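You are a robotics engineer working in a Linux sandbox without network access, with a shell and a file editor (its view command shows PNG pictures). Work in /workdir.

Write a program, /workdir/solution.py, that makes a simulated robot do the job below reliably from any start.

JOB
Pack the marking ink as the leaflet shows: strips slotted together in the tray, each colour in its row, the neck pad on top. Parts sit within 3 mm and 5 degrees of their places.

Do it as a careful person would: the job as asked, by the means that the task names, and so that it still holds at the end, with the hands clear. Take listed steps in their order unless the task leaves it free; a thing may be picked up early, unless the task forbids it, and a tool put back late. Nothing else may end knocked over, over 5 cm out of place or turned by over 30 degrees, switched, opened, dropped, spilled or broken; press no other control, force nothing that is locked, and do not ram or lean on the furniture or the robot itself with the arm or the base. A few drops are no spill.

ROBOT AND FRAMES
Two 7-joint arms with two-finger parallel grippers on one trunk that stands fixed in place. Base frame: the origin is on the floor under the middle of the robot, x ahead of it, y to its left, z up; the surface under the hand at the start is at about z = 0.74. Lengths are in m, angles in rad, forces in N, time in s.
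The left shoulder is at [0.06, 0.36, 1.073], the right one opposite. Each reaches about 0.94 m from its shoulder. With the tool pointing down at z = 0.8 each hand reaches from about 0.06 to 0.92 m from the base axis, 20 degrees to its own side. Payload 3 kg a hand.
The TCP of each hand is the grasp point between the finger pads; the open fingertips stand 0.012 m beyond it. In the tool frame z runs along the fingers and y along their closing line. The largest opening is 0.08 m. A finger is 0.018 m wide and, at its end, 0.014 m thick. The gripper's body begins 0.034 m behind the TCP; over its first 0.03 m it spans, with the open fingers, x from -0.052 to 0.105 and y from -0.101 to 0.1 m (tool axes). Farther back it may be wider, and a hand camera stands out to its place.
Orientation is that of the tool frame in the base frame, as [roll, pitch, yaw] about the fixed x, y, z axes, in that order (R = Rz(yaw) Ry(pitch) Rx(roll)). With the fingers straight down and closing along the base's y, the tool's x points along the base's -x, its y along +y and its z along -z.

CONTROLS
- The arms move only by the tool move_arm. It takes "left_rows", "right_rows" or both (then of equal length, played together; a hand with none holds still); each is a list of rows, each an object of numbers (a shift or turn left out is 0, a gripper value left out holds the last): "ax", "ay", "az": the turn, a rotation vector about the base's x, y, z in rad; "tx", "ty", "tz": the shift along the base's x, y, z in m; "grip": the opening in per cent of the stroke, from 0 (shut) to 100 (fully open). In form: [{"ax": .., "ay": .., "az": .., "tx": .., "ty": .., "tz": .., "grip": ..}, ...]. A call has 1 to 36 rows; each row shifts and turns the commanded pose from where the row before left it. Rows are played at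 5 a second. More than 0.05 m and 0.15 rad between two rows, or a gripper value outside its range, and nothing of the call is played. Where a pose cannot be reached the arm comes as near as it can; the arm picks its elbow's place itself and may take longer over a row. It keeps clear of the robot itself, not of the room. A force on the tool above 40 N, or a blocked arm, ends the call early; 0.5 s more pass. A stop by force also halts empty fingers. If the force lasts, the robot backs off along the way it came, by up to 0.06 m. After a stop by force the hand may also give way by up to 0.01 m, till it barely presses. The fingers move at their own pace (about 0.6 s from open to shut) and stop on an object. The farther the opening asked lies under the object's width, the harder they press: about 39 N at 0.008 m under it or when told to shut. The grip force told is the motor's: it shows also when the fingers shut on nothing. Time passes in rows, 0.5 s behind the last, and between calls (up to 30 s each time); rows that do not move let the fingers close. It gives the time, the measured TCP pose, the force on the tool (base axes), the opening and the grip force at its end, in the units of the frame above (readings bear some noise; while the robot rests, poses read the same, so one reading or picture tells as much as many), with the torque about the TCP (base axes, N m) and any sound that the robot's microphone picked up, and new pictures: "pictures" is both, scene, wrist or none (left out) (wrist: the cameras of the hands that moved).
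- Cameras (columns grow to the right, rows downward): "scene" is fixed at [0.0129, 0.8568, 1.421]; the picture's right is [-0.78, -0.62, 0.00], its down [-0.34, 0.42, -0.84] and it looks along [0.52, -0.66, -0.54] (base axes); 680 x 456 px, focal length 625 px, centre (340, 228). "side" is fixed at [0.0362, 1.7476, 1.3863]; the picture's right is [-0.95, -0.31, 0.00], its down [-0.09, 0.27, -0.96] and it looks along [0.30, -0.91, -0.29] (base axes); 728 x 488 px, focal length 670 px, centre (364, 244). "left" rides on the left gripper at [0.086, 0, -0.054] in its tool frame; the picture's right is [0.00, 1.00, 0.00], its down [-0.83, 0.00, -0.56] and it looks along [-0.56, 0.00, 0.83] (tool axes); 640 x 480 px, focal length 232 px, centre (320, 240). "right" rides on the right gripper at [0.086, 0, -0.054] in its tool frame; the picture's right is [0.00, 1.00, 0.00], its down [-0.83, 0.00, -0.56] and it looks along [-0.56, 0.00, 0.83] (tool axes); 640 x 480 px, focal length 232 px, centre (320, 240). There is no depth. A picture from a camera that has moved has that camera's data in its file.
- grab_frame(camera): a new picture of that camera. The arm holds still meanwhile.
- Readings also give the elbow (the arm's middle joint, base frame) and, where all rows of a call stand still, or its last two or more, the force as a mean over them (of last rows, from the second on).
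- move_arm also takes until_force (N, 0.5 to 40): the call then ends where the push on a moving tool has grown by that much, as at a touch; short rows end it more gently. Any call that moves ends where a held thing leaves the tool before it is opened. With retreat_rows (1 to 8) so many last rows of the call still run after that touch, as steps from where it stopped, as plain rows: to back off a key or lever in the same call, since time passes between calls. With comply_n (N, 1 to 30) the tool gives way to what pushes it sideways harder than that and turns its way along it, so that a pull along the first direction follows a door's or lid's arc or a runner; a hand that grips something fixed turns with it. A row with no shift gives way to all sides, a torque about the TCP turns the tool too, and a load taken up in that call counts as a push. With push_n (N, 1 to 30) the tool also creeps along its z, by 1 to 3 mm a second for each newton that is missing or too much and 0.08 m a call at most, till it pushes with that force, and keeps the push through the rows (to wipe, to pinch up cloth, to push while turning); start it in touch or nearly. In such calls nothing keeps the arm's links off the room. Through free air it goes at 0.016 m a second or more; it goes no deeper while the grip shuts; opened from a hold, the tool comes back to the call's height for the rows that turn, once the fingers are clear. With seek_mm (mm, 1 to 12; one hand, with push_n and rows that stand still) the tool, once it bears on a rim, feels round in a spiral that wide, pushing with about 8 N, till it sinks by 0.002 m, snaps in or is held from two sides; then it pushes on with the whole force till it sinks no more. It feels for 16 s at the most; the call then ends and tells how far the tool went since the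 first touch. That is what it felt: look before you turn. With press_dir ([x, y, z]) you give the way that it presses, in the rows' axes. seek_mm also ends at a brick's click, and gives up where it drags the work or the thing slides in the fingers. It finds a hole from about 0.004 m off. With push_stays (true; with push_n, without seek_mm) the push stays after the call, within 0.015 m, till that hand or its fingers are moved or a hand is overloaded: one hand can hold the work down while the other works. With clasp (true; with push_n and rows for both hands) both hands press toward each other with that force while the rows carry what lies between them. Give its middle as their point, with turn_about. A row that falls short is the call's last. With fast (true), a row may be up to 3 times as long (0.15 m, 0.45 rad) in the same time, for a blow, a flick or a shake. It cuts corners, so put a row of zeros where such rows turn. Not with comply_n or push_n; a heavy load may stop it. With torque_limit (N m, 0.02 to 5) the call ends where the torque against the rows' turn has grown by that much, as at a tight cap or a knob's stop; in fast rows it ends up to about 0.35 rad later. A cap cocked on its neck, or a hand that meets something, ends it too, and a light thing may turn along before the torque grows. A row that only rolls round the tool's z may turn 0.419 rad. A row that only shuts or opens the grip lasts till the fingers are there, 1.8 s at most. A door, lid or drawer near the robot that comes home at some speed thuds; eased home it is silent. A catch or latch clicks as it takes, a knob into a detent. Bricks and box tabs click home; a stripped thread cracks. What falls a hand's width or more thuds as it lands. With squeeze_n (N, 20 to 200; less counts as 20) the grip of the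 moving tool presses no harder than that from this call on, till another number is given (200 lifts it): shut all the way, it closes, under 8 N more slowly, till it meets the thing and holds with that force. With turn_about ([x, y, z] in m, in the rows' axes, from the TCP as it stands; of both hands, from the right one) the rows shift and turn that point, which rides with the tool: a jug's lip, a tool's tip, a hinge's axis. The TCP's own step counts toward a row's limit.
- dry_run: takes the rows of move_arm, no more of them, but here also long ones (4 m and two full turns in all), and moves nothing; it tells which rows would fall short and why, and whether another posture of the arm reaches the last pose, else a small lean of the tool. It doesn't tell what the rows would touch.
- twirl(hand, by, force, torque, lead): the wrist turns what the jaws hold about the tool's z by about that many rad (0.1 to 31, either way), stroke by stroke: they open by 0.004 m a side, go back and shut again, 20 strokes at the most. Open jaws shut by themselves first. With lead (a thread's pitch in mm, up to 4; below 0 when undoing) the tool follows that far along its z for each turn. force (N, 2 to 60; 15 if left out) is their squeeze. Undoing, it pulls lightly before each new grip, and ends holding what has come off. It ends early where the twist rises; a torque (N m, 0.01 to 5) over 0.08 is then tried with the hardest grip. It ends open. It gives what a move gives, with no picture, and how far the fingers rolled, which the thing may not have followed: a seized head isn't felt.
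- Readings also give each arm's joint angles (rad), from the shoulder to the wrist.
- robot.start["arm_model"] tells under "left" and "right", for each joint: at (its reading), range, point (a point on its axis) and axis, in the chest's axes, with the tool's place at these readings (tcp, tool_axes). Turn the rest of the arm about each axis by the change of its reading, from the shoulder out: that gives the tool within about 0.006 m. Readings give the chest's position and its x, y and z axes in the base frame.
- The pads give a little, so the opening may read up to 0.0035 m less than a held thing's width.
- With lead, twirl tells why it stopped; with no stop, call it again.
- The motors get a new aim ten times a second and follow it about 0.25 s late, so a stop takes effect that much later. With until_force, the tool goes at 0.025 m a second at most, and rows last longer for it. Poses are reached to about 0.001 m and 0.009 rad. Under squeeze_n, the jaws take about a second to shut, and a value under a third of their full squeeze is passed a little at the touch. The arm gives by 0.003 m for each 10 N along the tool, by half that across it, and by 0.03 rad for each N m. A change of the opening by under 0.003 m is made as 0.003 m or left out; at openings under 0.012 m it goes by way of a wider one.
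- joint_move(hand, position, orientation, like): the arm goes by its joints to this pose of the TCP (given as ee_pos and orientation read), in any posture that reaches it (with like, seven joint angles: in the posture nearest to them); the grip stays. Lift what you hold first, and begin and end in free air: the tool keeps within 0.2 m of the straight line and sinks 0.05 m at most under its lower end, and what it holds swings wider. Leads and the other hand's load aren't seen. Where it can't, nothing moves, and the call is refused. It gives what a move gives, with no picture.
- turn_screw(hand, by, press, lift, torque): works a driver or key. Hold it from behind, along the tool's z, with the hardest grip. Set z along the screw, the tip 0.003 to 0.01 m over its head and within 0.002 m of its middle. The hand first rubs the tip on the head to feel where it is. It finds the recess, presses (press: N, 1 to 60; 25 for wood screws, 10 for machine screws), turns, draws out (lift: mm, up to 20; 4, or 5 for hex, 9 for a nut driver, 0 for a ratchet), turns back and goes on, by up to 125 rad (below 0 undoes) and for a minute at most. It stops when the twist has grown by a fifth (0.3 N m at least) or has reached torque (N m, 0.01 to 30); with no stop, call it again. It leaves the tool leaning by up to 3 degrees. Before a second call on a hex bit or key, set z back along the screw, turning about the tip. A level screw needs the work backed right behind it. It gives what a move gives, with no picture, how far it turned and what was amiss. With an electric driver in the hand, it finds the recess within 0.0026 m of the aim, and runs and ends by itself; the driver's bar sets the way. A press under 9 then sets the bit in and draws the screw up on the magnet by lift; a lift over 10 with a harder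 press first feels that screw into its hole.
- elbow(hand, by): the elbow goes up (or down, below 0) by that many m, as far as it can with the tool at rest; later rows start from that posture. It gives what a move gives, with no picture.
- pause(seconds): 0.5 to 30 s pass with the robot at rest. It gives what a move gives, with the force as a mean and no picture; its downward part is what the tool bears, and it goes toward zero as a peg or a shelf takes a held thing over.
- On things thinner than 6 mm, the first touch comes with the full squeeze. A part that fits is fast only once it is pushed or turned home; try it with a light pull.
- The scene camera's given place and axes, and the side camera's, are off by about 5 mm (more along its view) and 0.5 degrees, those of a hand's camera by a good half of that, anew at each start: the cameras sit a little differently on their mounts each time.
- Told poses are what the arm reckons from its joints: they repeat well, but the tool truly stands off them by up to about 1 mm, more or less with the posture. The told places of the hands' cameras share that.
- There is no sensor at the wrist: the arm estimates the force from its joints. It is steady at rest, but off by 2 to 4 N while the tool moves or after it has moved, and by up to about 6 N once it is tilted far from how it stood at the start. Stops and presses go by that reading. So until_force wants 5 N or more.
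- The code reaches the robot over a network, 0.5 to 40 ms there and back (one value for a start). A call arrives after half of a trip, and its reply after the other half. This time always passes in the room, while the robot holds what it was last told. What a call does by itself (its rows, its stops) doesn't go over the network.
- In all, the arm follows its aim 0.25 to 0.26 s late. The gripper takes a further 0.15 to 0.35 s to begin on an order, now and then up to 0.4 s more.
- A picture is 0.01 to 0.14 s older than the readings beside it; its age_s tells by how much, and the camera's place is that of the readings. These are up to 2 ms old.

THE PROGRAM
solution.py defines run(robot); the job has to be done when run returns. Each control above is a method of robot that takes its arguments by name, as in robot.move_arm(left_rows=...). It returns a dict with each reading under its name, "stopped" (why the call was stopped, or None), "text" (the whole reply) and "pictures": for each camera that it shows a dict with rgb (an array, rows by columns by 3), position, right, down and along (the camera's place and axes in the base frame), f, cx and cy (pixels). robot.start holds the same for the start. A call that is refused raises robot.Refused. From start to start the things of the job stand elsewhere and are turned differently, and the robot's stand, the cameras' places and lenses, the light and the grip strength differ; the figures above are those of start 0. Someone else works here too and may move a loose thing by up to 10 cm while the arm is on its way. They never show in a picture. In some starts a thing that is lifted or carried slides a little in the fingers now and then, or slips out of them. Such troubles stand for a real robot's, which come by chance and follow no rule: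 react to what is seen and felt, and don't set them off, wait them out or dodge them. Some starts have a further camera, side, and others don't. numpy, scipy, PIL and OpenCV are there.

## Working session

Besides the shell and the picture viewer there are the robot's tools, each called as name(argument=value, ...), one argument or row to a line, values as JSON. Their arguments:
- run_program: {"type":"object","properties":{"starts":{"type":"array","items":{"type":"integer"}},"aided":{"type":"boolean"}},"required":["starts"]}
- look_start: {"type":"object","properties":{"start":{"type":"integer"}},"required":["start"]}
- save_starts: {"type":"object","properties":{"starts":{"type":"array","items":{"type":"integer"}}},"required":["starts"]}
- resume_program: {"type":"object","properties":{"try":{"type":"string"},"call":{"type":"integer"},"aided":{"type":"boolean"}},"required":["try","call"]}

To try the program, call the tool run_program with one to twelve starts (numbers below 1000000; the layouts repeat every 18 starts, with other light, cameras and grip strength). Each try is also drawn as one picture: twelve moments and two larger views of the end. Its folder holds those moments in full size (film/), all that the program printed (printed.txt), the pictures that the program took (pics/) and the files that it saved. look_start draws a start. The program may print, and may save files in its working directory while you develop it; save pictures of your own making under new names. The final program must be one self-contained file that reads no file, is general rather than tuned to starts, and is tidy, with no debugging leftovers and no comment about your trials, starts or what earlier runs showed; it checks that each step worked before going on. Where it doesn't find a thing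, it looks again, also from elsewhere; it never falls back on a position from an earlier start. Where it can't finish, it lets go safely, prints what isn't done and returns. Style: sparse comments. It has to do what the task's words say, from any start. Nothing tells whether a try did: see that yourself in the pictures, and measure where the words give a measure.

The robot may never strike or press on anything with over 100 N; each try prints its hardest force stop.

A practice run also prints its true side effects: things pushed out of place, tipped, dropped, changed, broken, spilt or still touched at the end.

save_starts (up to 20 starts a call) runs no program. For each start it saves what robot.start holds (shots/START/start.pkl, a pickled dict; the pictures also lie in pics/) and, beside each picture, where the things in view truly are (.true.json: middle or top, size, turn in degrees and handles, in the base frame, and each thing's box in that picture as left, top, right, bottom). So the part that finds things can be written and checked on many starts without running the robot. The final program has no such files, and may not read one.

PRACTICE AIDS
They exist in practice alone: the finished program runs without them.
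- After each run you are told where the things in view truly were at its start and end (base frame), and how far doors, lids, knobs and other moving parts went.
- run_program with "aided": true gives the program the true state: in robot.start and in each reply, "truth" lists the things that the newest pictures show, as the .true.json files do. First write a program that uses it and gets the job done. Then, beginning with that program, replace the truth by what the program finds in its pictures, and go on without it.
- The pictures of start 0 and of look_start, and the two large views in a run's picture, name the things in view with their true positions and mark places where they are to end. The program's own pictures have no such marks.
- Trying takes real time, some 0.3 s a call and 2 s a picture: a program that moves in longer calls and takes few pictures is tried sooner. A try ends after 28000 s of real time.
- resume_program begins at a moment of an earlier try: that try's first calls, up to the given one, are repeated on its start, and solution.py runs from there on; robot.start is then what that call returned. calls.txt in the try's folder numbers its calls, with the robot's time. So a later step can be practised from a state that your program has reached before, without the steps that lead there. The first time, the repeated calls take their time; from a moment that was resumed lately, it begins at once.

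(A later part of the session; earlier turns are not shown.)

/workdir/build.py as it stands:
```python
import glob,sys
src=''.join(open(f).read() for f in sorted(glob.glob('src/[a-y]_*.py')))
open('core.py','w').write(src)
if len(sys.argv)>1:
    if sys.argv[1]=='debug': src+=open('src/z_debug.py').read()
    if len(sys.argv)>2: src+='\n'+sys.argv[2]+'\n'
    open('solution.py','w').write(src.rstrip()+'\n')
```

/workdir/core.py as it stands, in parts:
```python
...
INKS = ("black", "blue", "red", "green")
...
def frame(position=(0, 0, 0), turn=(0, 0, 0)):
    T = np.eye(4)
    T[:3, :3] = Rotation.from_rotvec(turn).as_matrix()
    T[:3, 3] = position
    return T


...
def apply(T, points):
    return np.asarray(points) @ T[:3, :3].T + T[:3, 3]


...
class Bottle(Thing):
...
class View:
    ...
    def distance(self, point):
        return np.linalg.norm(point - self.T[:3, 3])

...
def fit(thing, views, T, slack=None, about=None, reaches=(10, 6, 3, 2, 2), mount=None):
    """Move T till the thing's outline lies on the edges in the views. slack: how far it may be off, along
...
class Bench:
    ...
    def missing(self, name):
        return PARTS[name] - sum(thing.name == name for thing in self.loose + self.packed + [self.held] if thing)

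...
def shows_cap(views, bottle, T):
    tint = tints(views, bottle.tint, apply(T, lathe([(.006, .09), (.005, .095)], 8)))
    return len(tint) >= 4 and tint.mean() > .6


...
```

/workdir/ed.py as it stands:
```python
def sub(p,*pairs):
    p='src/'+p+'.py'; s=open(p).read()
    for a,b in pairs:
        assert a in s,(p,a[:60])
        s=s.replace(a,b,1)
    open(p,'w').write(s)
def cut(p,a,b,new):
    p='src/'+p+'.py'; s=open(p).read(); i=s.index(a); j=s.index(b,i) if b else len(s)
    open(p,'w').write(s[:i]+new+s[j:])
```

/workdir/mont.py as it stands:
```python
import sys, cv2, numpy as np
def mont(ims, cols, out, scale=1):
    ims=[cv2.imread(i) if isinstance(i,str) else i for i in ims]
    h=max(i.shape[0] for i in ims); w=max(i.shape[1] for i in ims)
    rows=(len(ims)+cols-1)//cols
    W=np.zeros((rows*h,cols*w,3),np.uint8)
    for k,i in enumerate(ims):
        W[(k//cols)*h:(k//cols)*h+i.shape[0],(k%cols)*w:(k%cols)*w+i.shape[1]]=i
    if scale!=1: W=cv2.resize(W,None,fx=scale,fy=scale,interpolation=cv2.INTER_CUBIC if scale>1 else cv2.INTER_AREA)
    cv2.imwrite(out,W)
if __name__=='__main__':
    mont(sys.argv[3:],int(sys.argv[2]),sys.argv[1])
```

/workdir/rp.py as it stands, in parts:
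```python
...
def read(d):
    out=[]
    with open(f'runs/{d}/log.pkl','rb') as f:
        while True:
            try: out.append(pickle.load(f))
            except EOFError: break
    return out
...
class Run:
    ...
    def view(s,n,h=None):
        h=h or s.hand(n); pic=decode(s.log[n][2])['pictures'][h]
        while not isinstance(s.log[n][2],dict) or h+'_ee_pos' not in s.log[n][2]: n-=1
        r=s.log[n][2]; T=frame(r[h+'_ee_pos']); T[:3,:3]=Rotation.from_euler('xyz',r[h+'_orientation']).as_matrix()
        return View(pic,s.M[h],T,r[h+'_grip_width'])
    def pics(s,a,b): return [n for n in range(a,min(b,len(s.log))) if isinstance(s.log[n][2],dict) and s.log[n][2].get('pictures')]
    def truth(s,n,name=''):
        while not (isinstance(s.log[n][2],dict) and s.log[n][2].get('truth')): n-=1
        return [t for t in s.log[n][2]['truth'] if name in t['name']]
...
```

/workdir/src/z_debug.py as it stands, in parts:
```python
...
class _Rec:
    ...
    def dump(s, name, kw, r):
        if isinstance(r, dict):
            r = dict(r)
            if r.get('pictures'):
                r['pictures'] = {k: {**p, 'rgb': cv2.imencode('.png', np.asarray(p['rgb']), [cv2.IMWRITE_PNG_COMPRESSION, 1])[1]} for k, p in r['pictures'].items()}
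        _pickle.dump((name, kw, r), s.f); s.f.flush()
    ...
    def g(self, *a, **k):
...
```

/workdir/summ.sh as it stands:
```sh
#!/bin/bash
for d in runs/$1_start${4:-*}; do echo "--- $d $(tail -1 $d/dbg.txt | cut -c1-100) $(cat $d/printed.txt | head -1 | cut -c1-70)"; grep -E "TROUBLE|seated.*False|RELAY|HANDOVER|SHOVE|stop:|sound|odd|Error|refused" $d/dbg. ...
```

```bash
cd /workdir && cat src/e_job.py
```

```text
# ---------------------------------------------------------------- what is where

class Bench:
    """The poses of all things, and the places in the tray, stage by stage."""

    def __init__(self):
        self.tray, self.rack, self.pad, self.leaflet = Tray(), Rack(), Pad(), Leaflet()
        self.scattered, self.stages = [], []
        self.held = self.worktop = None
        self.area = np.array([(.15, 1.1), (-.7, .8)])

    @property
    def places(self):
        return [place for stage in self.stages for place in stage]

    @property
    def packed(self):
        return [place.part for place in self.places if place.part]

    @property
    def loose(self):
        for strip in self.rack.strips:
            strip.T = None if self.rack.T is None else self.rack.T @ strip.slot
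        return [thing for thing in (*self.rack.strips, *self.scattered, self.pad)
                if thing.T is not None and thing is not self.held and thing not in self.packed]

    @property
    def strays(self):
        return [thing for thing in self.loose if thing.astray]

    def missing(self, name):
        return PARTS[name] - sum(thing.name == name for thing in self.loose + self.packed + [self.held] if thing)

    def things(self, *but):
        for place in self.places:
            if place.part:
                place.part.T = self.tray.T @ place.at
        return [thing for thing in (self.tray, self.rack, self.leaflet, *self.loose, *self.packed)
                if thing.T is not None and thing not in but]

    def obstacles(self, *but):
        return np.vstack([np.zeros((0, 3))] + [apply(thing.T, thing.hull) for thing in self.things(*but)])

    def on_worktop(self, points):
        return np.all([self.worktop.find_simplex(points[:, :2] + off) >= 0 for off in lathe([(.02, 0)], 6)[:, :2]], 0)

    def at_hand(self, points):
        """Which of these points lie low over the table, or a little beyond its edge."""
        low, high = self.area.T
        return np.all((points > (*low - .06, TABLE - .007)) & (points < (*high + .06, TABLE + .19)), 1)

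    def free_spots(self, room, *but):
        """Well spread poses on the table with that much room round them, the roomy and central ones first."""
        spots = grid(np.arange(.2, 1, .015), np.arange(-.7, .7, .015), [TABLE])
        taken = [self.obstacles(*but)] + [apply(T, Pad.holes) for T in (self.tray.T, self.pad.T) if T is not None]
        gap = cKDTree(np.vstack(taken)[:, :2]).query(spots[:, :2])[0]
        appeal = 3 * np.minimum(gap, .1) - np.hypot(spots[:, 0] - .5, spots[:, 1])
        free, chosen = (gap > room) & self.on_worktop(spots), []
        for spot in spots[free][np.argsort(-appeal[free])]:
            if all(np.linalg.norm(spot - other) > .06 for other in chosen):
                chosen.append(spot)
        return [frame(spot) for spot in chosen]

    def locate(self, thing, views):
        """Find the thing where it was, or else by a search."""
        matches = [] if thing.T is None else [fit(thing, views, thing.T)]
        if not any(m.good and m.share > .6 for m in matches):
            matches += [fit(thing.at(T), views, T) for T in search(thing, views, self.area, 3)]
        best = max((m for m in matches if m.good), key=lambda m: m.merit, default=None)
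        if best:
            thing.T = thing.like(best.T, thing.T)
        return best

    def refresh(self, thing, view, within):
        """Fit a thing anew that should not have moved by more than that."""
        match = fit(thing, [view], thing.T)
        shift = np.linalg.norm(apply(match.T, thing.hull) - apply(thing.T, thing.hull), axis=1).max()
        if not match.good or shift > within:
            raise Trouble(f"the {thing.name} is not where it was")
        thing.T = match.T

    def find_worktop(self, views):
        """The part of the table that is within reach: the large pale areas at its height."""
        xs, ys = np.arange(.1, .93, .01), np.arange(-1, 1, .01)
        spots = grid(xs, ys, [TABLE])
        tint, seen = np.swapaxes([view.read("pale", spots) for view in views], 0, 1)
        pale = ((tint * seen).sum(0) > .6 * (seen.sum(0) + .5)).reshape(len(xs), len(ys))
        labels = ndimage.label(ndimage.binary_opening(pale, iterations=2))[0].ravel()
        large = (labels > 0) & (np.bincount(labels)[labels] > 200)
        if not large.any():
            raise Trouble("the table is not in sight")
        self.worktop = Delaunay(spots[large, :2])
        self.area = np.c_[self.worktop.min_bound, self.worktop.max_bound + (.08, 0)]

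    def add_bottles(self, ink, matches):
        for match in sorted(matches, key=lambda m: -m.merit):
            axis, shoulder = match.T[:3, 2], apply(match.T, (0, 0, .055))
            propped = cKDTree(self.obstacles()).query(apply(match.T, Bottle.hull))[0].min() < .02
            tilt = 0 if axis[2] > (.99 if propped else .9) else np.arccos(axis[2])
            if not tilt and shoulder[2] < TABLE + (.063 if propped else .07):
                shoulder[2] = TABLE + .055
            bottle = Bottle(ink, flat(*shoulder, np.arctan2(axis[1], axis[0])) @ tipped(tilt, 0))
            others = [thing for thing in self.things() if isinstance(thing, Bottle)]
            in_cell = bottle.upright and self.tray.covers(bottle.middle) and bottle.T[2, 3] < TABLE + .02
            borne = propped or bottle.body[:, 2].min() < TABLE + .008
            if (self.missing(bottle.name) and borne and not in_cell and bottle.middle[2] > TABLE + .014
                    and all(np.linalg.norm(bottle.middle - other.middle) > .03 for other in others)):
                self.scattered.append(bottle)

    def find_bottles(self, views, former):
        for ink, model in ((ink, Bottle(ink)) for ink in INKS):
            if self.missing(model.name):
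                old, new = ([fit(model, views, T, reaches=(5, 3, 2)) for T in poses] for poses in (
                    [b.T for b in former if b.tint == ink and not b.astray], search(model, views, self.area, 8)))
                self.add_bottles(ink, [m for m in old if m.fair] + [m for m in new if m.good])
        for ink in INKS:
            for _ in range(self.missing(ink + " bottle")):
                count = len(self.scattered)
                self.add_bottles(ink, self.match_hidden(ink, views, [b.T for b in former if b.tint == ink]))
                if len(self.scattered) == count or not self.missing(ink + " bottle"):
                    break

    def match_hidden(self, ink, views, poses):
        """Matches for a bottle in any pose, from what the known bottles and the tray leave in sight."""
        bottles, model, matches = [thing for thing in self.things() if isinstance(thing, Bottle)], Bottle(ink), []
        high = [view.behind([bottle.body for bottle in bottles]) for view in views]
        low = [view.behind([self.tray.body]) for view in high]
        fallen = [FallenBottle(ink, lie) for lie in FallenBottle.lies]
        poses = poses + search(model, low, self.area, 2) + search(fallen[0], low, self.area, 4)
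        poses += [T for each in fallen for T in search(each, high, self.area, 2)]
        for T in poses:
            middle = model.at(T).middle
            if all(np.linalg.norm(middle - bottle.middle) > .025 for bottle in bottles):
                raised = self.tray.covers(middle) or middle[2] > TABLE + .055
                cover = [(thing.middle, thing.body) for thing in (bottles if raised else [self.tray, *bottles])]
                rest = [view.behind([body for at, body in cover if view.distance(at) < view.distance(middle)])
                        for view in views]
                shoulder = frame(apply(T, (0, 0, .055)))
                matches.append(fit(model.at(T), rest, T, (.02,) * 3 + (.3,) * 3, shoulder, (8, 5, 3, 2, 2)))
        return [match for match in matches if match.good and match.hits > 40]

    def find_in_tray(self, views):
        """Look for missing parts at the empty places, where they may have dropped in."""
        for place in self.places:
            T = self.tray.T @ place.at
            if place.name.endswith("strip"):
                strip = Strip(place.name == "long strip")
                if not place.part and self.missing(place.name) and shows_strip(views, strip, T):
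                    place.part = strip
            cap = apply(T, (0, 0, .092))
            steep = [view for view in views if view.T[2, 3] - cap[2] > .75 * view.distance(cap)]
            for bottle in (Bottle(ink, T) for ink in INKS if steep and place.name.endswith("bottle")):
                if not place.part and self.missing(bottle.name) and shows_cap(steep, bottle, T):
                    if bottle.name == place.name:
                        place.part = bottle
                    else:
                        self.scattered.append(bottle)

    def find_card(self, thing, views):
        """Find a strip or the pad in whatever pose it has fallen; its slots or holes tell the faces apart."""
        thing.astray, thing.T, found = True, None, []
        cuts, known = copy.copy(thing), cKDTree(self.obstacles())
        cuts.parts, middle, is_strip = [], thing.face.mean(0), isinstance(thing, Strip)
        flip = frame(middle, (np.pi, 0, 0)) @ frame(-middle)
        for T in card_poses(thing, views, known, self.at_hand) + (self.rack.vacant if is_strip else []):
            for T in [T, T @ flip]:
                match = fit(thing, views, T, (.02,) * 3 + (.2,) * 3, T @ frame(middle), (8, 5, 3, 2, 2))
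                face = apply(match.T, thing.face)
                brown = tints(views, "brown", .8 * spread(borders(face)).reshape(-1, 3) + .2 * face.mean(0))
                if match.good and match.share > .45 and match.hits > 200 and brown.mean() > (.9 if is_strip else .6):
                    detail = fit(cuts, views, match.T, (.001,) * 6, reaches=(2, 2))
                    lines = support(borders(face), views, known).mean()
                    found.append((match.merit * lines * (.5 + detail.share), match.T))
        merit, T = max(found, key=lambda option: option[0], default=(0, None))
        thing.T = T if merit > 1.6 else None
        return thing.T is not None

    def take_stock(self, views, former=()):
        """Update every pose from the views; tells whether all things were found. Bottles are sought first
        where they were last seen, and where the former ones stood."""
        if not self.locate(self.tray, views):
            return False
        former, self.scattered = [*self.scattered, *former], []
        found = [self.locate(self.leaflet, views), self.locate(self.rack, views) or not self.rack.strips]
        if self.pad is not self.held and self.pad not in self.packed:
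            self.pad.T, self.pad.astray = None if self.pad.astray else self.pad.T, False
            match = self.locate(self.pad, views)
            if not match or match.share < .5:
                self.find_card(self.pad, views)
        self.find_in_tray(views)
        self.find_bottles(views, former)
        for strip in (Strip(long) for long in (True, True, False, False, False)):
            if all(found) and self.missing(strip.name) and self.find_card(strip, views):
                self.scattered.append(strip)
        return all(found) and not any(map(self.missing, PARTS))

    def remove(self, thing):
        self.rack.strips = [strip for strip in self.rack.strips if strip is not thing]
        self.scattered = [other for other in self.scattered if other is not thing]

    def rest(self, thing):
        """Note that the thing has been put down on the table or into the rack."""
        if isinstance(thing, Strip):
            thing.slot = min(Rack.slots, key=lambda slot: apart(self.rack.T @ slot, thing.T))
            self.rack.strips.append(thing)
        elif isinstance(thing, Bottle):
            self.scattered.append(thing)

    def read_leaflet(self, views):
        """The order of the colours, from left to right in the leaflet's view from above."""
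        votes = np.array([[tints(views, ink, apply(self.leaflet.T, row)).sum() for ink in INKS]
                          for row in Leaflet.rows])
        order = max(itertools.permutations(range(4)), key=lambda order: votes[range(4), order].sum())
        if np.sum(votes.argmax(1) == order) < 3:
            raise Trouble("the leaflet can't be read")
        return [INKS[j] for j in order]

    def lay_out(self, order):
        self.tray.T = self.tray.like(self.tray.T, self.leaflet.T @ flat(0, 0, 0, -np.pi / 2))
        self.stages = [[Place("long strip", flat(0, y, .004)) for y in (-PITCH / 2, PITCH / 2)],
                       [Place("short strip", flat(x, 0, .004, np.pi / 2)) for x in (-PITCH, 0, PITCH)]]
        self.stages += [[Place(ink + " bottle", flat(PITCH * (k - 1.5), y, .004)) for y in (-PITCH, 0, PITCH)]
                        for k, ink in enumerate(order)]
        self.stages += [[Place("neck pad", flat(0, 0, RIM))]]


def shows_strip(views, strip, T):
    """Whether the strip's top edge shows as a bright ridge."""
    xs, hits, total = np.linspace(.006 - strip.half, strip.half - .006, 40), 0, 0
    for view in views:
        light, seen = view.rgb.mean(2), view.read("card", apply(T, grid(xs, [0], [STRIP_HEIGHT])))[1]
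        left, top, right = (np.array([sample(light, view.project(apply(T, grid(xs, [y + side], [STRIP_HEIGHT]))))
                                      for y in np.linspace(-.001, .001, 5)]) for side in (-.0035, 0, .0035))
        hits += np.max(np.sum((top > 1.08 * np.maximum(left, right)) & seen, 1))
        total += seen.sum()
    return hits > .35 * max(total, 12)


def shows_cap(views, bottle, T):
    tint = tints(views, bottle.tint, apply(T, lathe([(.006, .09), (.005, .095)], 8)))
    return len(tint) >= 4 and tint.mean() > .6
```

View /workdir/v/a.png

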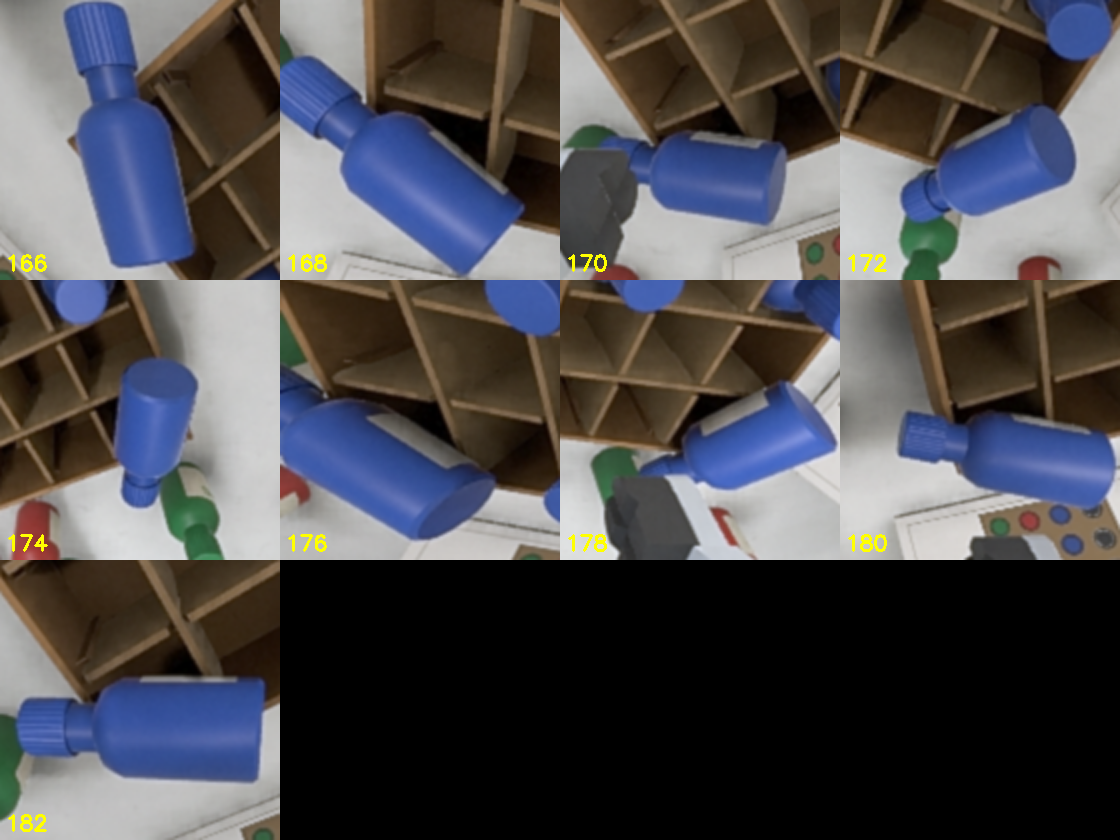

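```bash
cd /workdir && cat src/c_see.py
```

```text
# ---------------------------------------------------------------- seeing

def finger_parts(opening):
    """The two fingers in the tool frame, with some margin."""
    parts = []
    for side in (-1, 1):
        for sections in (((.013, 0, .015), (-.013, 0, .017)), ((-.008, .004, .018), (-.036, .008, .04))):
            parts.append(np.vstack([grid((-.011, .011), side * (opening / 2 + np.array([inner, outer])), [z])
                                    for z, inner, outer in sections]))
    return parts


class Mount:
    """How a hand's camera truly sits, relative to its told place."""

    def __init__(self):
        self.T = np.eye(4)
        self.swell = 0.0


class View:
    def __init__(self, picture, mount, tool_pose, opening):
        self.mount, self.tool, self.opening = mount, tool_pose, opening
        u, _, vt = np.linalg.svd(np.c_[picture["right"], picture["down"], picture["along"]])
        self.told = frame(picture["position"])
        self.told[:3, :3] = u @ vt
        self.f = picture["f"]
        self.centre = np.array([picture["cx"], picture["cy"]]) - .5
        rgb = cv2.GaussianBlur(np.asarray(picture["rgb"], np.float32), (0, 0), .7)
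        self.size = rgb.shape[:2]
        upper = rgb[:self.size[0] * 5 // 8:4, ::4].reshape(-1, 3)
        pale = upper.min(1)
        low, high = np.percentile(pale, [80, 97])
        self.rgb = rgb / np.median(upper[(pale >= low) & (pale <= high)], 0)
        self.tints, self.traced = {}, []
        hand = [apply(tool_pose, p) for p in finger_parts(opening)]
        blind = cv2.dilate(self.paint(hand), np.ones((13, 13), np.uint8))
        blind[int(self.project(apply(tool_pose, [(.031, 0, -.034)]))[0, 1]):] = 1
        self.free = 1 - blind.astype(np.float32)

    @property
    def T(self):
        return self.told @ self.mount.T

    def project(self, points):
        q = apply(inverse(self.T), points)
        return self.centre + self.f * q[:, :2] / np.maximum(q[:, 2:], .01)

    def paint(self, parts):
        mask = np.zeros(self.size, np.uint8)
        for part in parts:
            cv2.fillConvexPoly(mask, cv2.convexHull((self.project(part) * 8).round().astype(np.int32)), 1, 8, 3)
        return mask

    def distance(self, point):
        return np.linalg.norm(point - self.T[:3, 3])

    def behind(self, parts):
        """The same view without the pixels that these convex parts cover."""
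        other = copy.copy(self)
        other.free = self.free * (1 - cv2.dilate(self.paint(parts), np.ones((9, 9), np.uint8)))
        return other

    def tint(self, name):
        """How much each pixel looks like the named material, 0 to 1."""
        if not self.tints:
            r, g, b = cv2.split(np.log(self.rgb + .03))
            warm, light = r - g, (r + g + b) / 3
            chroma, hue = np.hypot(warm, g - b), np.arctan2(g - b, warm)

            def hued(degrees, width, strength):
                off = np.degrees(abs(wrap(hue - np.float32(np.radians(degrees)))))
                return ramp(chroma, .6 * strength, strength) * ramp(off, 1.4 * width, width)

            t = dict(card=hued(57, 20, .28), red=hued(3, 18, .55), green=hued(150, 25, .32), blue=hued(-115, 25, .4),
                     black=ramp(chroma, .2, .12) * ramp(light, -.45, -.8),
                     rack=hued(18, 24, .17) * ramp(chroma, .6, .45) * ramp(light, -.4, -.7),
                     bare=ramp(chroma, .2, .12) * ramp(light, -.65, -.4))
            t["pale"] = t["bare"] * ramp(light, -.45, -.3)
            t["tray"] = t["card"] * ramp(warm, .25, .3)
            t["brown"] = np.minimum(t["card"] + t["rack"], 1)
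            t["ink"] = t["red"] + t["green"] + t["blue"]
            t["print"] = 1 - t["bare"]
            self.tints.update(t)
        return self.tints[name]

    def lines(self):
        """The straight edges beside card: the ends of the longer ones, and a picture of their doubled angles."""
        if not self.traced:
            light = np.clip(80 * np.log(self.rgb[..., 1:].mean(2) + .05) + 230, 0, 255).astype(np.uint8)
            ends = cv2.createLineSegmentDetector(0, 1.0, .6, 1.0).detect(light)[0]
            ends = np.zeros((0, 2, 2)) if ends is None else ends.reshape(-1, 2, 2)
            along, middle = ends[:, 1] - ends[:, 0], ends.mean(1)
            card = np.maximum(*(sample(self.tint("card"), middle + side * square(along)) for side in (-2.5, 2.5)))
            length = np.linalg.norm(along, axis=1) * (card > .5) * (sample(self.free, middle) > .9)
            field = np.zeros((*self.size, 2), np.float32)
            for k in np.argsort(length)[np.sum(length < 12):]:
                cv2.line(field, *(8 * ends[k]).round().astype(int).tolist(), doubled(along[k]).tolist(), 4, 8, 3)
            self.traced += [ends[length > 20], field]
        return self.traced

    def rays(self, uv):
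        return np.concatenate([(uv - self.centre) / self.f, np.ones_like(uv[..., :1])], -1) @ self.T[:3, :3].T

    def read(self, name, points):
        """The tint at these points, and whether each is in sight."""
        uv = self.project(points)
        return sample(self.tint(name), uv), sample(self.free, uv) > .9

    def outline(self, thing, T):
        """Points along the thing's outline in this view: in its own frame, in pixels, and outward normals."""
        world = [apply(T, part) for part in thing.parts]
        covered, eye = self.paint(world).astype(np.float32), (inverse(T) @ self.T)[:3, 3]
        rims, ways = thing.rims(eye)
        found = [np.c_[rims, square(self.project(apply(T, rims + .01 * ways)) - self.project(apply(T, rims)))]]
        for part, points in zip(thing.parts, world):
            uv = self.project(points)
            ring = cv2.convexHull(uv.astype(np.float32), returnPoints=False)[:, 0]
            ring = np.r_[ring, ring[0]]
            along = np.diff(uv[ring], axis=0)
            length = np.maximum(np.linalg.norm(along, axis=1), 1e-6)
            ends = np.r_[0, np.cumsum(length)]
            at = np.arange(1, ends[-1], max(2.5, ends[-1] / 500))
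            k = np.searchsorted(ends, at) - 1
            share = ((at - ends[k]) / length[k])[:, None]
            own, normal = part[ring[k]] * (1 - share) + part[ring[k + 1]] * share, square(along[k])
            found.append(np.c_[own, normal][sample(covered, self.project(apply(T, own)) + 2.2 * normal) < .2])
        own, normal = np.split(np.vstack(found), [3], axis=1)
        points = apply(T, own)
        uv = self.project(points)
        keep = thing.judged(own, eye) & (apply(inverse(self.T), points)[:, 2] > .02)
        keep &= (sample(self.free, uv + 3 * normal) > .9) & (sample(self.free, uv - 3 * normal) > .9)
        return own[keep], uv[keep], normal[keep]

    def edges(self, thing, uv, normal, reach):
        """For each outline point: how far out the thing's edge lies (nan if none), and whether bare
        table shows where the thing should be."""
        steps = np.arange(-reach - 3, reach + 3.01, .5)
        spots = uv[:, None] + normal[:, None] * steps[:, None]
        colour, tint = sample(self.rgb, spots), sample(self.tint(thing.tint), spots)
        steps = steps[6:-6]
        slope = np.linalg.norm(colour[:, 2:] - colour[:, :-2], axis=2)
        before, here, after = slope[:, 4:-6], slope[:, 5:-5], slope[:, 6:-4]
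        inside = np.max([tint[:, k:k - 12] for k in range(4)], 0)
        change = inside - np.minimum(tint[:, 9:-3], tint[:, 10:-2])
        if thing.astray and thing.tint in ("card", "black"):
            change = np.maximum(change, inside * ramp(here, .02, .06))
        peak = (here >= before) & (here >= after) & (change > .45) & (here > .02)
        score = peak * change * np.sqrt(here) * (1 - .4 * abs(steps) / reach)
        k, i = score.argmax(1), np.arange(len(uv))
        a, b, c = before[i, k], here[i, k], after[i, k]
        offset = steps[k] + .25 * (c - a) / np.maximum(2 * b - a - c, 1e-6)
        bare = np.minimum(*(sample(self.tint("bare"), uv - inset * normal) for inset in (2, 4.5))) > .6
        return np.where(score[i, k] > 0, offset, np.nan), bare


def sample(image, uv):
    if len(uv) > 30000:
        return np.concatenate([sample(image, part) for part in np.array_split(uv, 2)])
    spots = np.asarray(uv, np.float32).reshape(len(uv), -1, 2) if len(uv) else np.zeros((1, 1, 2), np.float32)
    values = cv2.remap(image, spots, None, cv2.INTER_LINEAR, borderValue=0)[:len(uv)]
    return values.reshape(uv.shape[:-1] + image.shape[2:])


def tints(views, name, points):
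    """The tint at each of these points, in each view that has it in sight."""
    return np.concatenate([tint[seen] for tint, seen in (view.read(name, points) for view in views)])


def square(along):
    """Unit normals of these directions in a picture."""
    return along[:, ::-1] * (1, -1) / np.maximum(np.linalg.norm(along, axis=1, keepdims=True), 1e-9)


def doubled(along):
    """Unit vectors at twice the angle of these directions, so that opposite ones become alike."""
    angle = 2 * np.arctan2(along[..., 1], along[..., 0])
    return np.stack([np.cos(angle), np.sin(angle)], -1)


def spread(edges):
    """Five points along each of these edges, which are pairs of points."""
    return edges[:, :1] + (edges[:, 1:] - edges[:, :1]) * np.linspace(.1, .9, 5)[:, None]


class Match:
    """A fitted pose; hits: outline points that agree; share: their part of those in sight; clash: the
    part that lies over bare table instead."""

    def __init__(self, T, hits, total, bare):
        self.T, self.hits = T, hits
        self.share, self.clash = hits / max(total, 1), bare / max(hits + bare, 1)

    @property
    def good(self):
        return self.hits >= 20 and self.share > .35 and self.clash < .27 and self.share - self.clash > .2

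    @property
    def fair(self):
        """Enough for a thing that is expected there."""
        return self.good or self.hits >= 20 and self.share > .22 and self.clash < .15

    @property
    def merit(self):
        return (self.share - self.clash) * self.hits ** .3


def fit(thing, views, T, slack=None, about=None, reaches=(10, 6, 3, 2, 2), mount=None):
    """Move T till the thing's outline lies on the edges in the views. slack: how far it may be off, along
    and round the axes of about. With mount, that camera's seat and the swell of its edges are fitted too."""
    start = F = frame(T[:3, 3]) if about is None else about
    link = inverse(F) @ T
    prior = np.r_[slack or thing.slack, (.004,) * 3 + (.006,) * 3 + (.3,) if mount else (0,) * 7]
    free = prior > 0
    for reach in reaches:
        rows, errors, limits, total, bare = [], [], [], 0, 0
        for view in views:
            own, uv, normal = view.outline(thing, F @ link)
            offset, empty = view.edges(thing, uv, normal, reach)
            ok, seen = np.isfinite(offset), inverse(view.T) @ F
            limit = .7 + .0003 * view.f / apply(seen @ link, own)[:, 2]
            total += len(own)
            bare += np.sum(empty & ~(abs(offset) < limit + .3))
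            p, normal = apply(link, own[ok]), normal[ok]
            q = apply(seen, p)
            g = view.f / q[:, 2:] * np.c_[normal, -(normal * q[:, :2]).sum(1) / q[:, 2]]
            h = g @ seen[:3, :3]
            camera = np.c_[-g, -np.cross(q, g), np.ones(len(q))] * (view.mount is mount)
            rows.append(np.c_[h, np.cross(p, h), camera])
            errors.append(offset[ok] - view.mount.swell)
            limits.append(limit[ok])
        J, e = np.vstack(rows)[:, free], np.concatenate(errors)
        sofar = np.r_[twist(inverse(start) @ F), (*twist(mount.T), mount.swell) if mount else (0,) * 7][free]
        stiff, x = 1 / prior[free] ** 2, np.zeros(free.sum())
        for scale in (reach, reach / 2, reach / 4, reach / 5):
            w = 1 / (1 + ((e - J @ x) / scale) ** 2) ** 2
            H = J.T @ (J * w[:, None]) + np.diag(stiff)
            x = np.linalg.solve(H, J.T @ (w * e) - stiff * sofar)
        step = np.zeros(13)
        step[free] = x
        F = F @ frame(step[:3], step[3:6])
        if mount:
            mount.T = mount.T @ frame(step[6:9], step[9:12])
            mount.swell += step[12]
    return Match(F @ link, int(np.sum(abs(e - J @ x) < np.concatenate(limits))), total, bare)


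def search(thing, views, area, count, cell=.004):
    """Likely poses of the thing on the table, best first, from tints seen at its marks."""
    edge = int(.16 / cell)
    corner = np.array(area)[:, 0] - edge * cell
    shape = (np.diff(area)[:, 0] / cell).astype(int) + 1
    maps = {}

    def layer(name, height):
        if (name, height) not in maps:
            total, weight = 0, .3
            for view in views:
                plane = inverse(view.T)[:3] @ np.c_[(0, cell, 0, 0), (cell, 0, 0, 0), (*corner, TABLE + height, 1)]
                lens = np.array([[view.f, 0, view.centre[0]], [0, view.f, view.centre[1]], [0, 0, 1]])
                both = np.dstack([view.tint(name) * view.free, view.free])
                both = cv2.warpPerspective(both, lens @ plane, tuple(int(n) for n in shape[::-1] + 2 * edge),
                                           flags=cv2.INTER_LINEAR | cv2.WARP_INVERSE_MAP)
                rows, columns = np.indices(both.shape[:2])
                ahead = plane[2] @ (0, 0, 1) + plane[2, 0] * columns + plane[2, 1] * rows > .03
                total, weight = total + both[..., 0] * ahead, weight + both[..., 1] * ahead
            maps[name, height] = cv2.GaussianBlur((total / weight).astype(np.float32), (0, 0), .6)
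        return maps[name, height]

    best, turned = np.full(shape, -9, np.float32), np.zeros(shape)
    for yaw in thing.yaws:
        score = np.zeros(shape, np.float32)
        for name, points, weight in thing.marks:
            for x, y, height in apply(flat(0, 0, 0, yaw), points):
                i, j = edge + round(x / cell), edge + round(y / cell)
                score += layer(name, round(height * 200) / 200)[i:i + shape[0], j:j + shape[1]] * (weight / len(points))
        turned[score > best] = yaw
        best = np.maximum(best, score)
    poses = []
    while len(poses) < count and best.max() > .3:
        i, j = np.unravel_index(best.argmax(), shape)
        poses.append(flat(*(corner + cell * (edge + np.array([i, j]))), TABLE, turned[i, j]) @ thing.lie)
        cv2.circle(best, (int(j), int(i)), int(.025 / cell), 0, -1)
    return poses


def support(edges, views, known):
    """How well lines show along each of these edges in space; nil where it belongs to the known things."""
    total, weight = 0, 1
    for view in views:
        uv = view.project(edges.reshape(-1, 3)).reshape(-1, 2, 2)
        spots, way = spread(uv), doubled(uv[:, 1:] - uv[:, :1])
        seen = sample(view.free, spots)
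        total = total + (seen * ramp((sample(view.lines()[1], spots) * way).sum(2), .8, .97)).mean(1)
        weight = weight + seen.mean(1)
    gap = np.minimum(known.query(spread(edges), distance_upper_bound=.02)[0], .02).mean(1)
    return np.sqrt(total / weight) * ramp(gap, .005, .01)


def borders(faces):
    return np.stack([faces, np.roll(faces, 1, -2)], -2).reshape(-1, 2, 3)


def strange_edges(views, known, allowed, count=120):
    """Edges of card in space that belong to no known thing, from the lines in pairs of views."""
    edges = [np.zeros((0, 2, 3))]
    for a, b in itertools.permutations(views, 2):
        if .04 < apart(a.T, b.T) < .35:
            rays, others, base = a.rays(a.lines()[0]), b.rays(b.lines()[0]), (b.T - a.T)[:3, 3]
            normals = np.cross(others[:, 0], others[:, 1])
            depth = (normals @ base)[:, None, None] / (np.einsum("jc,ikc->jik", normals, rays) + 1e-12)
            ends = depth[..., None] * rays
            middle, length = ends.mean(2) - base, np.linalg.norm(ends[:, :, 1] - ends[:, :, 0], axis=2)
            between = (np.cross(others[:, :1], middle) * np.cross(middle, others[:, 1:])).sum(2) > 0
            ends = a.T[:3, 3] + ends[between & (length > .028) & (length < .2) & np.all(abs(depth - .275) < .225, 2)]
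            edges.append(ends[allowed(ends.reshape(-1, 3)).reshape(-1, 2).all(1)])
    edges, chosen = np.concatenate(edges), []
    length = np.linalg.norm(edges[:, 1] - edges[:, 0], axis=1)
    score = support(edges, views, known) * length ** .125 if len(edges) else []
    while len(chosen) < count and np.any(score):
        chosen += [edges[score.argmax()], edges[score.argmax(), ::-1]]
        for edge in chosen[-2:]:
            score[abs(edges - edge).max((1, 2)) < .009] = 0
    return chosen


def card_poses(thing, views, known, allowed, count=8):
    """Likely poses of a flat thing: its face is swung about each strange edge, with a corner at the edge's start."""
    middle, sides = thing.face.mean(0), np.linalg.norm(thing.face[[1, 3]] - thing.face[0], axis=1)
    faces, poses = [np.zeros((0, 4, 3))], []
    for start, end in strange_edges(views, known, allowed):
        along = (end - start) / np.linalg.norm(end - start)
        across = lathe([(1, 0)], 72)[:, :2] @ np.linalg.svd(along[None])[2][1:]
        for x, y in (np.broadcast_arrays(u * sides[0], v * sides[1]) for u, v in ((along, across), (across, along))):
            faces.append(start - .003 * along + np.stack([0 * x, x, x + y, y], 1))
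    faces = np.concatenate(faces)
    faces = faces[allowed(faces.reshape(-1, 3)).reshape(-1, 4).all(1)]
    score = support(borders(faces), views, known).reshape(-1, 4).mean(1) if len(faces) else np.zeros(1)
    while len(poses) < count and score.max() > .3:
        face = faces[score.argmax()]
        turn = Rotation.align_vectors(face - face.mean(0), thing.face - middle)[0].as_rotvec()
        poses.append(frame(face.mean(0), turn) @ frame(-middle))
        score[np.linalg.norm(faces[:, :, None] - face, axis=3).min(2).max(1) < .015] = 0
    return poses
```

```bash
cd /workdir && cat > t72.py <<'E'
from rp import *
import glob,multiprocessing as mp
def one(d):
    R=Run(d); out=[]; a=None
    for l in R.txt.splitlines():
        if 'TROUBLE' in l: a=int(l.split()[2])
        m=re.match(r'(\d+) \d+s survey',l)
        if m and a:
            b=int(m[1]); ns=[n for n in R.pics(a+1,b+1)]; a=None
            if not ns: continue
            views=[R.view(n) for n in ns]
            seen={}
            for n in ns:
                for t in R.truth(n,'ink bottle'): seen[t['name'].split()[0],tuple(np.round(t['middle'],2))]=t['middle']
            cand=[(k[0],np.array(p),True) for k,p in seen.items() if abs(p[2]-.792)<.001]
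            cand+=[(k[0],np.array(p),False) for k,p in seen.items() if .8<p[2]<.87]
            for ink,p,true in cand:
                T=frame((p[0],p[1],.744)); B=Bottle(ink,T); cap=apply(T,(0,0,.092))
                steep=[v for v in views if v.T[2,3]-cap[2]>.75*v.distance(cap)]
                if not steep: continue
                m=fit(B,steep,T,(.002,.002,0,0,0,0),reaches=(4,2,2))
                out.append((d,b,ink,true,len(steep),bool(shows_cap(steep,B,T)),round(m.share,2),round(m.clash,2),m.hits))
    return out
if __name__=='__main__':
    ds=[g[5:] for g in sorted(glob.glob('runs/02[345]_start*')) if 'TROUBLE' in open(g+'/dbg.txt').read()]
    with mp.Pool(2) as p: res=sum(p.map(one,ds,1),[])
    pickle.dump(res,open('t72.pkl','wb'))
    for ink in INKS:
        s=np.array([r[6] for r in res if r[2]==ink and r[3]]); 
        if len(s): print(ink,len(s),np.percentile(s,[0,5,25,50,100]),sum(r[5] for r in res if r[2]==ink and r[3]))
    for r in res:
        if not r[3]: print(r)
E
time python t72.py
```

```text
multiprocessing.pool.RemoteTraceback: 
"""
Traceback (most recent call last):
  File "/workdir/t72.py", line 14, in one
    for t in R.truth(n,'ink bottle'): seen[t['name'].split()[0],tuple(np.round(t['middle'],2))]=t['middle']
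                                                                                                ~^^^^^^^^^^
KeyError: 'middle'
"""

The above exception was the direct cause of the following exception:

Traceback (most recent call last):
  File "/workdir/t72.py", line 26, in <module>
    with mp.Pool(2) as p: res=sum(p.map(one,ds,1),[])
                                  ~~~~~^^^^^^^^^^
KeyError: 'middle'

real	0m3.678s
user	0m4.593s
sys	0m1.586s
```

```bash
cd /workdir && python - <<'E'
from rp import *
R=Run('025_start218'); print([t for t in R.truth(180,'ink bottle')][:2])
E
sed -n 60,87p src/z_debug.py | cut -c1-330
```

```text
[{'name': 'black marking ink bottle', 'centre': [0.733, 0.152, 0.792], 'size': [0.04, 0.04, 0.096], 'yaw': -17.0, 'tilt': 0, 'foot_top_z': [0.744, 0.84]}, {'name': 'black marking ink bottle', 'centre': [0.78, 0.154, 0.792], 'size': [0.04, 0.04, 0.096], 'yaw': -131.0, 'tilt': 0, 'foot_top_z': [0.744, 0.84]}]
def _b(b): return '%s%.3f,%.3f' % (b.name[:3], *b.middle[:2]) + ('' if not b.astray else '!z%.3f,t%.0f,h%.0f' % (b.middle[2], np.degrees(np.arccos(min(b.T[2, 2], 1))), np.degrees(np.arctan2(b.T[1, 2], b.T[0, 2]))))
_wrap(Bench, 'locate', lambda s, r, thing, views, *a: '%s %s %s' % (thing.name, _p(thing.T), _m(r)))
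_refresh = Bench.refresh
def _refresh2(s, thing, view, within):
    try: _refresh(s, thing, view, within)
    finally: _say('%d %.0fs refresh %s %s %s d%.1f' % (_R[0].n, _R[0].clock, thing.name, _p(_LAST[0].T), _m(_LAST[0]), 1000 * apart(_LAST[0].T, _LAST[1])))
Bench.refresh = _refresh2
_wrap(Job, 'calibrate', lambda s, r, hand, far: '%s %s %.2f' % (hand.name, _v(twist(hand.mount.T)), hand.mount.swell))
_wrap(Bench, 'take_stock', lambda s, r, *v: '%s %s' % (r, ' '.join(map(_b, s.strays))))
_wrap(Bench, 'read_leaflet', lambda s, r, v: str(r))
_wrap(Job, 'choose', lambda s, r, *a, **k: None if not r else '== %s %s grasp %.2f lean %.2f/%.2f roll %.2f pick %.3f put %.3f' % (r.hand.name, r.thing.name, r.grasp.cost / 2, -np.arcsin(r.pick[2, 0]), -np.arcsin((r.pick if r.put is None else r.put)[2, 0]), r.pick[2, 1], r.hand.stretch(r.pick), 0 if r.put is None else r.hand.str
_wrap(Job, 'check_grasp', lambda s, r, hand, view: '%s %s %s' % (hand.load.name, _m(_LAST[0]), _v(twist(inverse(view.tool) @ _LAST[0].T @ inverse(_LAST[1]) @ view.tool))) + ' w%.1f' % (hand.opening * 1000) + _held(s, hand))
_wrap(Job, 'seated', lambda s, r, hand, place, thing, view: '%s %s' % (place.name, r) + (' %s %s' % (_v(twist(inverse(s.bench.tray.T) @ thing.like(thing.T, s.bench.tray.T))), _m(_LAST[0])) if thing is s.bench.pad else ''))
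_wrap(Hand, 'feel', lambda s, r, *a, **k: '%.1f F%s' % (r * 1000, s.reply[s.name + '_contact_force']))
_wrap(Job, 'set_down', lambda s, r, hand, T: 'RELAY %s' % _p(T))
_wrap(Job, 'make_room', lambda s, r, thing: 'RELAY room for %s' % _b(thing))
_wrap(Job, 'hand_over', lambda s, r, giver, t: 'HANDOVER postponed' if giver.load else 'HANDOVER from %s %s moved %s cost %.1f' % (giver.name, _m(_LAST[0]), _v(twist(inverse(_LAST[1]) @ _LAST[0].T)), s.other(giver).grasp.cost) + _held(s, s.other(giver)))
_wrap(Job, 'drag', lambda s, r, *a, **k: 'SHOVE %s %s %s' % (r, a[1:], k) if r else '')
_wrap(Job, 'survey', lambda s, r, spot: 'odd: ' + str([(t['name'][:5], t['centre'], t['yaw'], t['tilt']) for t in _R[0].truth or [] if t['tilt'] > 2]) + ' seen ' + ' '.join(map(_b, s.bench.strays)) + (' pad ' + _p(s.bench.pad.T) if len(s.bench.packed) == 17 else ''))
_wrap(Job, 'lay_down', lambda s, r: '' if r is None else 'RELAY laid down at %s' % r)
_wrap(Hand, 'settle', lambda s, r: 'UNWOUND' if _R[0].last == 'joint_move' else '')
for _n in ('step', 'prepare', 'withdraw', 'put_back'): _wrap(Job, _n, lambda *a, **k: None)
_run = run
def run(robot, out='dbg.txt', rec=_Rec):
    _TXT[0] = open(out, 'w'); _R[0] = rec(robot)
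    try:
        _run(_R[0])
    except Exception:
```

```bash
cd /workdir && sed -i "s/t\['middle'\]/t['centre']/g" t72.py && time python t72.py
```

```text
black 95 [0.    0.328 0.47  0.56  0.94 ] 89
blue 57 [0.    0.394 0.55  0.65  0.87 ] 55
red 22 [0.4    0.4715 0.5525 0.69   0.91  ] 22
green 4 [0.62  0.635 0.695 0.77  0.83 ] 4
('025_start218', 180, 'blue', False, 3, True, 0.1, np.float64(0.0), 16)
('025_start218', 203, 'blue', False, 6, True, 0.12, np.float64(0.0), 37)
('025_start218', 225, 'blue', False, 5, True, 0.13, np.float64(0.0), 32)
('025_start218', 247, 'blue', False, 7, True, 0.13, np.float64(0.0), 43)
('025_start218', 269, 'blue', False, 5, True, 0.13, np.float64(0.0), 33)
('025_start218', 291, 'blue', False, 6, True, 0.12, np.float64(0.0), 35)
('025_start228', 122, 'black', False, 4, True, 0.12, np.float64(0.33), 24)
real	0m9.550s
user	0m16.766s
sys	0m1.638s
```

```bash
cd /workdir && python - <<'E'
import glob,re,collections
seen=set()
for g in glob.glob('runs/0*/dbg.txt'):
    for l in open(g):
        if 'odd:' in l:
            for nm,c,yaw,t in re.findall(r"\('(\w+) ?\w*', \[([^\]]*)\], (\S+), (\d+)\)",l):
                if nm in('black','blue','red','green'):
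                    c=[float(x) for x in c.split(',')]; seen.add((g,nm,round(c[0],1),round(c[1],1),round(c[2]*50)/50,int(t)//15*15))
print(sorted(collections.Counter((s[4],s[5]) for s in seen).items()))
E
./summ.sh 025 150 12 228
```

```text
[((0.76, 75), 1), ((0.76, 90), 31), ((0.78, 30), 1), ((0.8, 15), 1), ((0.82, 90), 1), ((0.92, 45), 1), ((1.0, 15), 1), ((1.08, 15), 3), ((1.08, 30), 1), ((1.1, 75), 1)]
--- runs/025_start228 END 362 722.6 
FORCED DROP 99 black bottle 9 14
122 246s [] seen bla0.676,0.072!z0.858,t0,h0
FORCED DROP 149 blue bottle 1 4
177 358s [blue  [0.441 -0.313 0.76] 28.0 90] seen blu0.442,-0.313!z0.760,t90,h-62
213 444s RELAY 0.5450,0.0350,0.7400,-37.5
FORCED DROP 242 red bottle 3 12
248 514s [] seen 
!! 302 618.1 put the arm fell short
307 633s [] seen 
314 649s RELAY 0.5000,-0.0250,0.7400,37.5
```

```bash
cd /workdir && python - <<'E'
from ed import *
sub('e_job',("""                if not place.part and self.missing(bottle.name) and shows_cap(steep, bottle, T):
""","""                if (not place.part and self.missing(bottle.name) and shows_cap(steep, bottle, T)
                        and fit(bottle, steep, T, (.002, .002, 0, 0, 0, 0), reaches=(4, 2, 2)).fair):
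"""))
E
python build.py debug "_DROPS={'bottle':.35}; _MAX=3"
```

```text
(no output)
```

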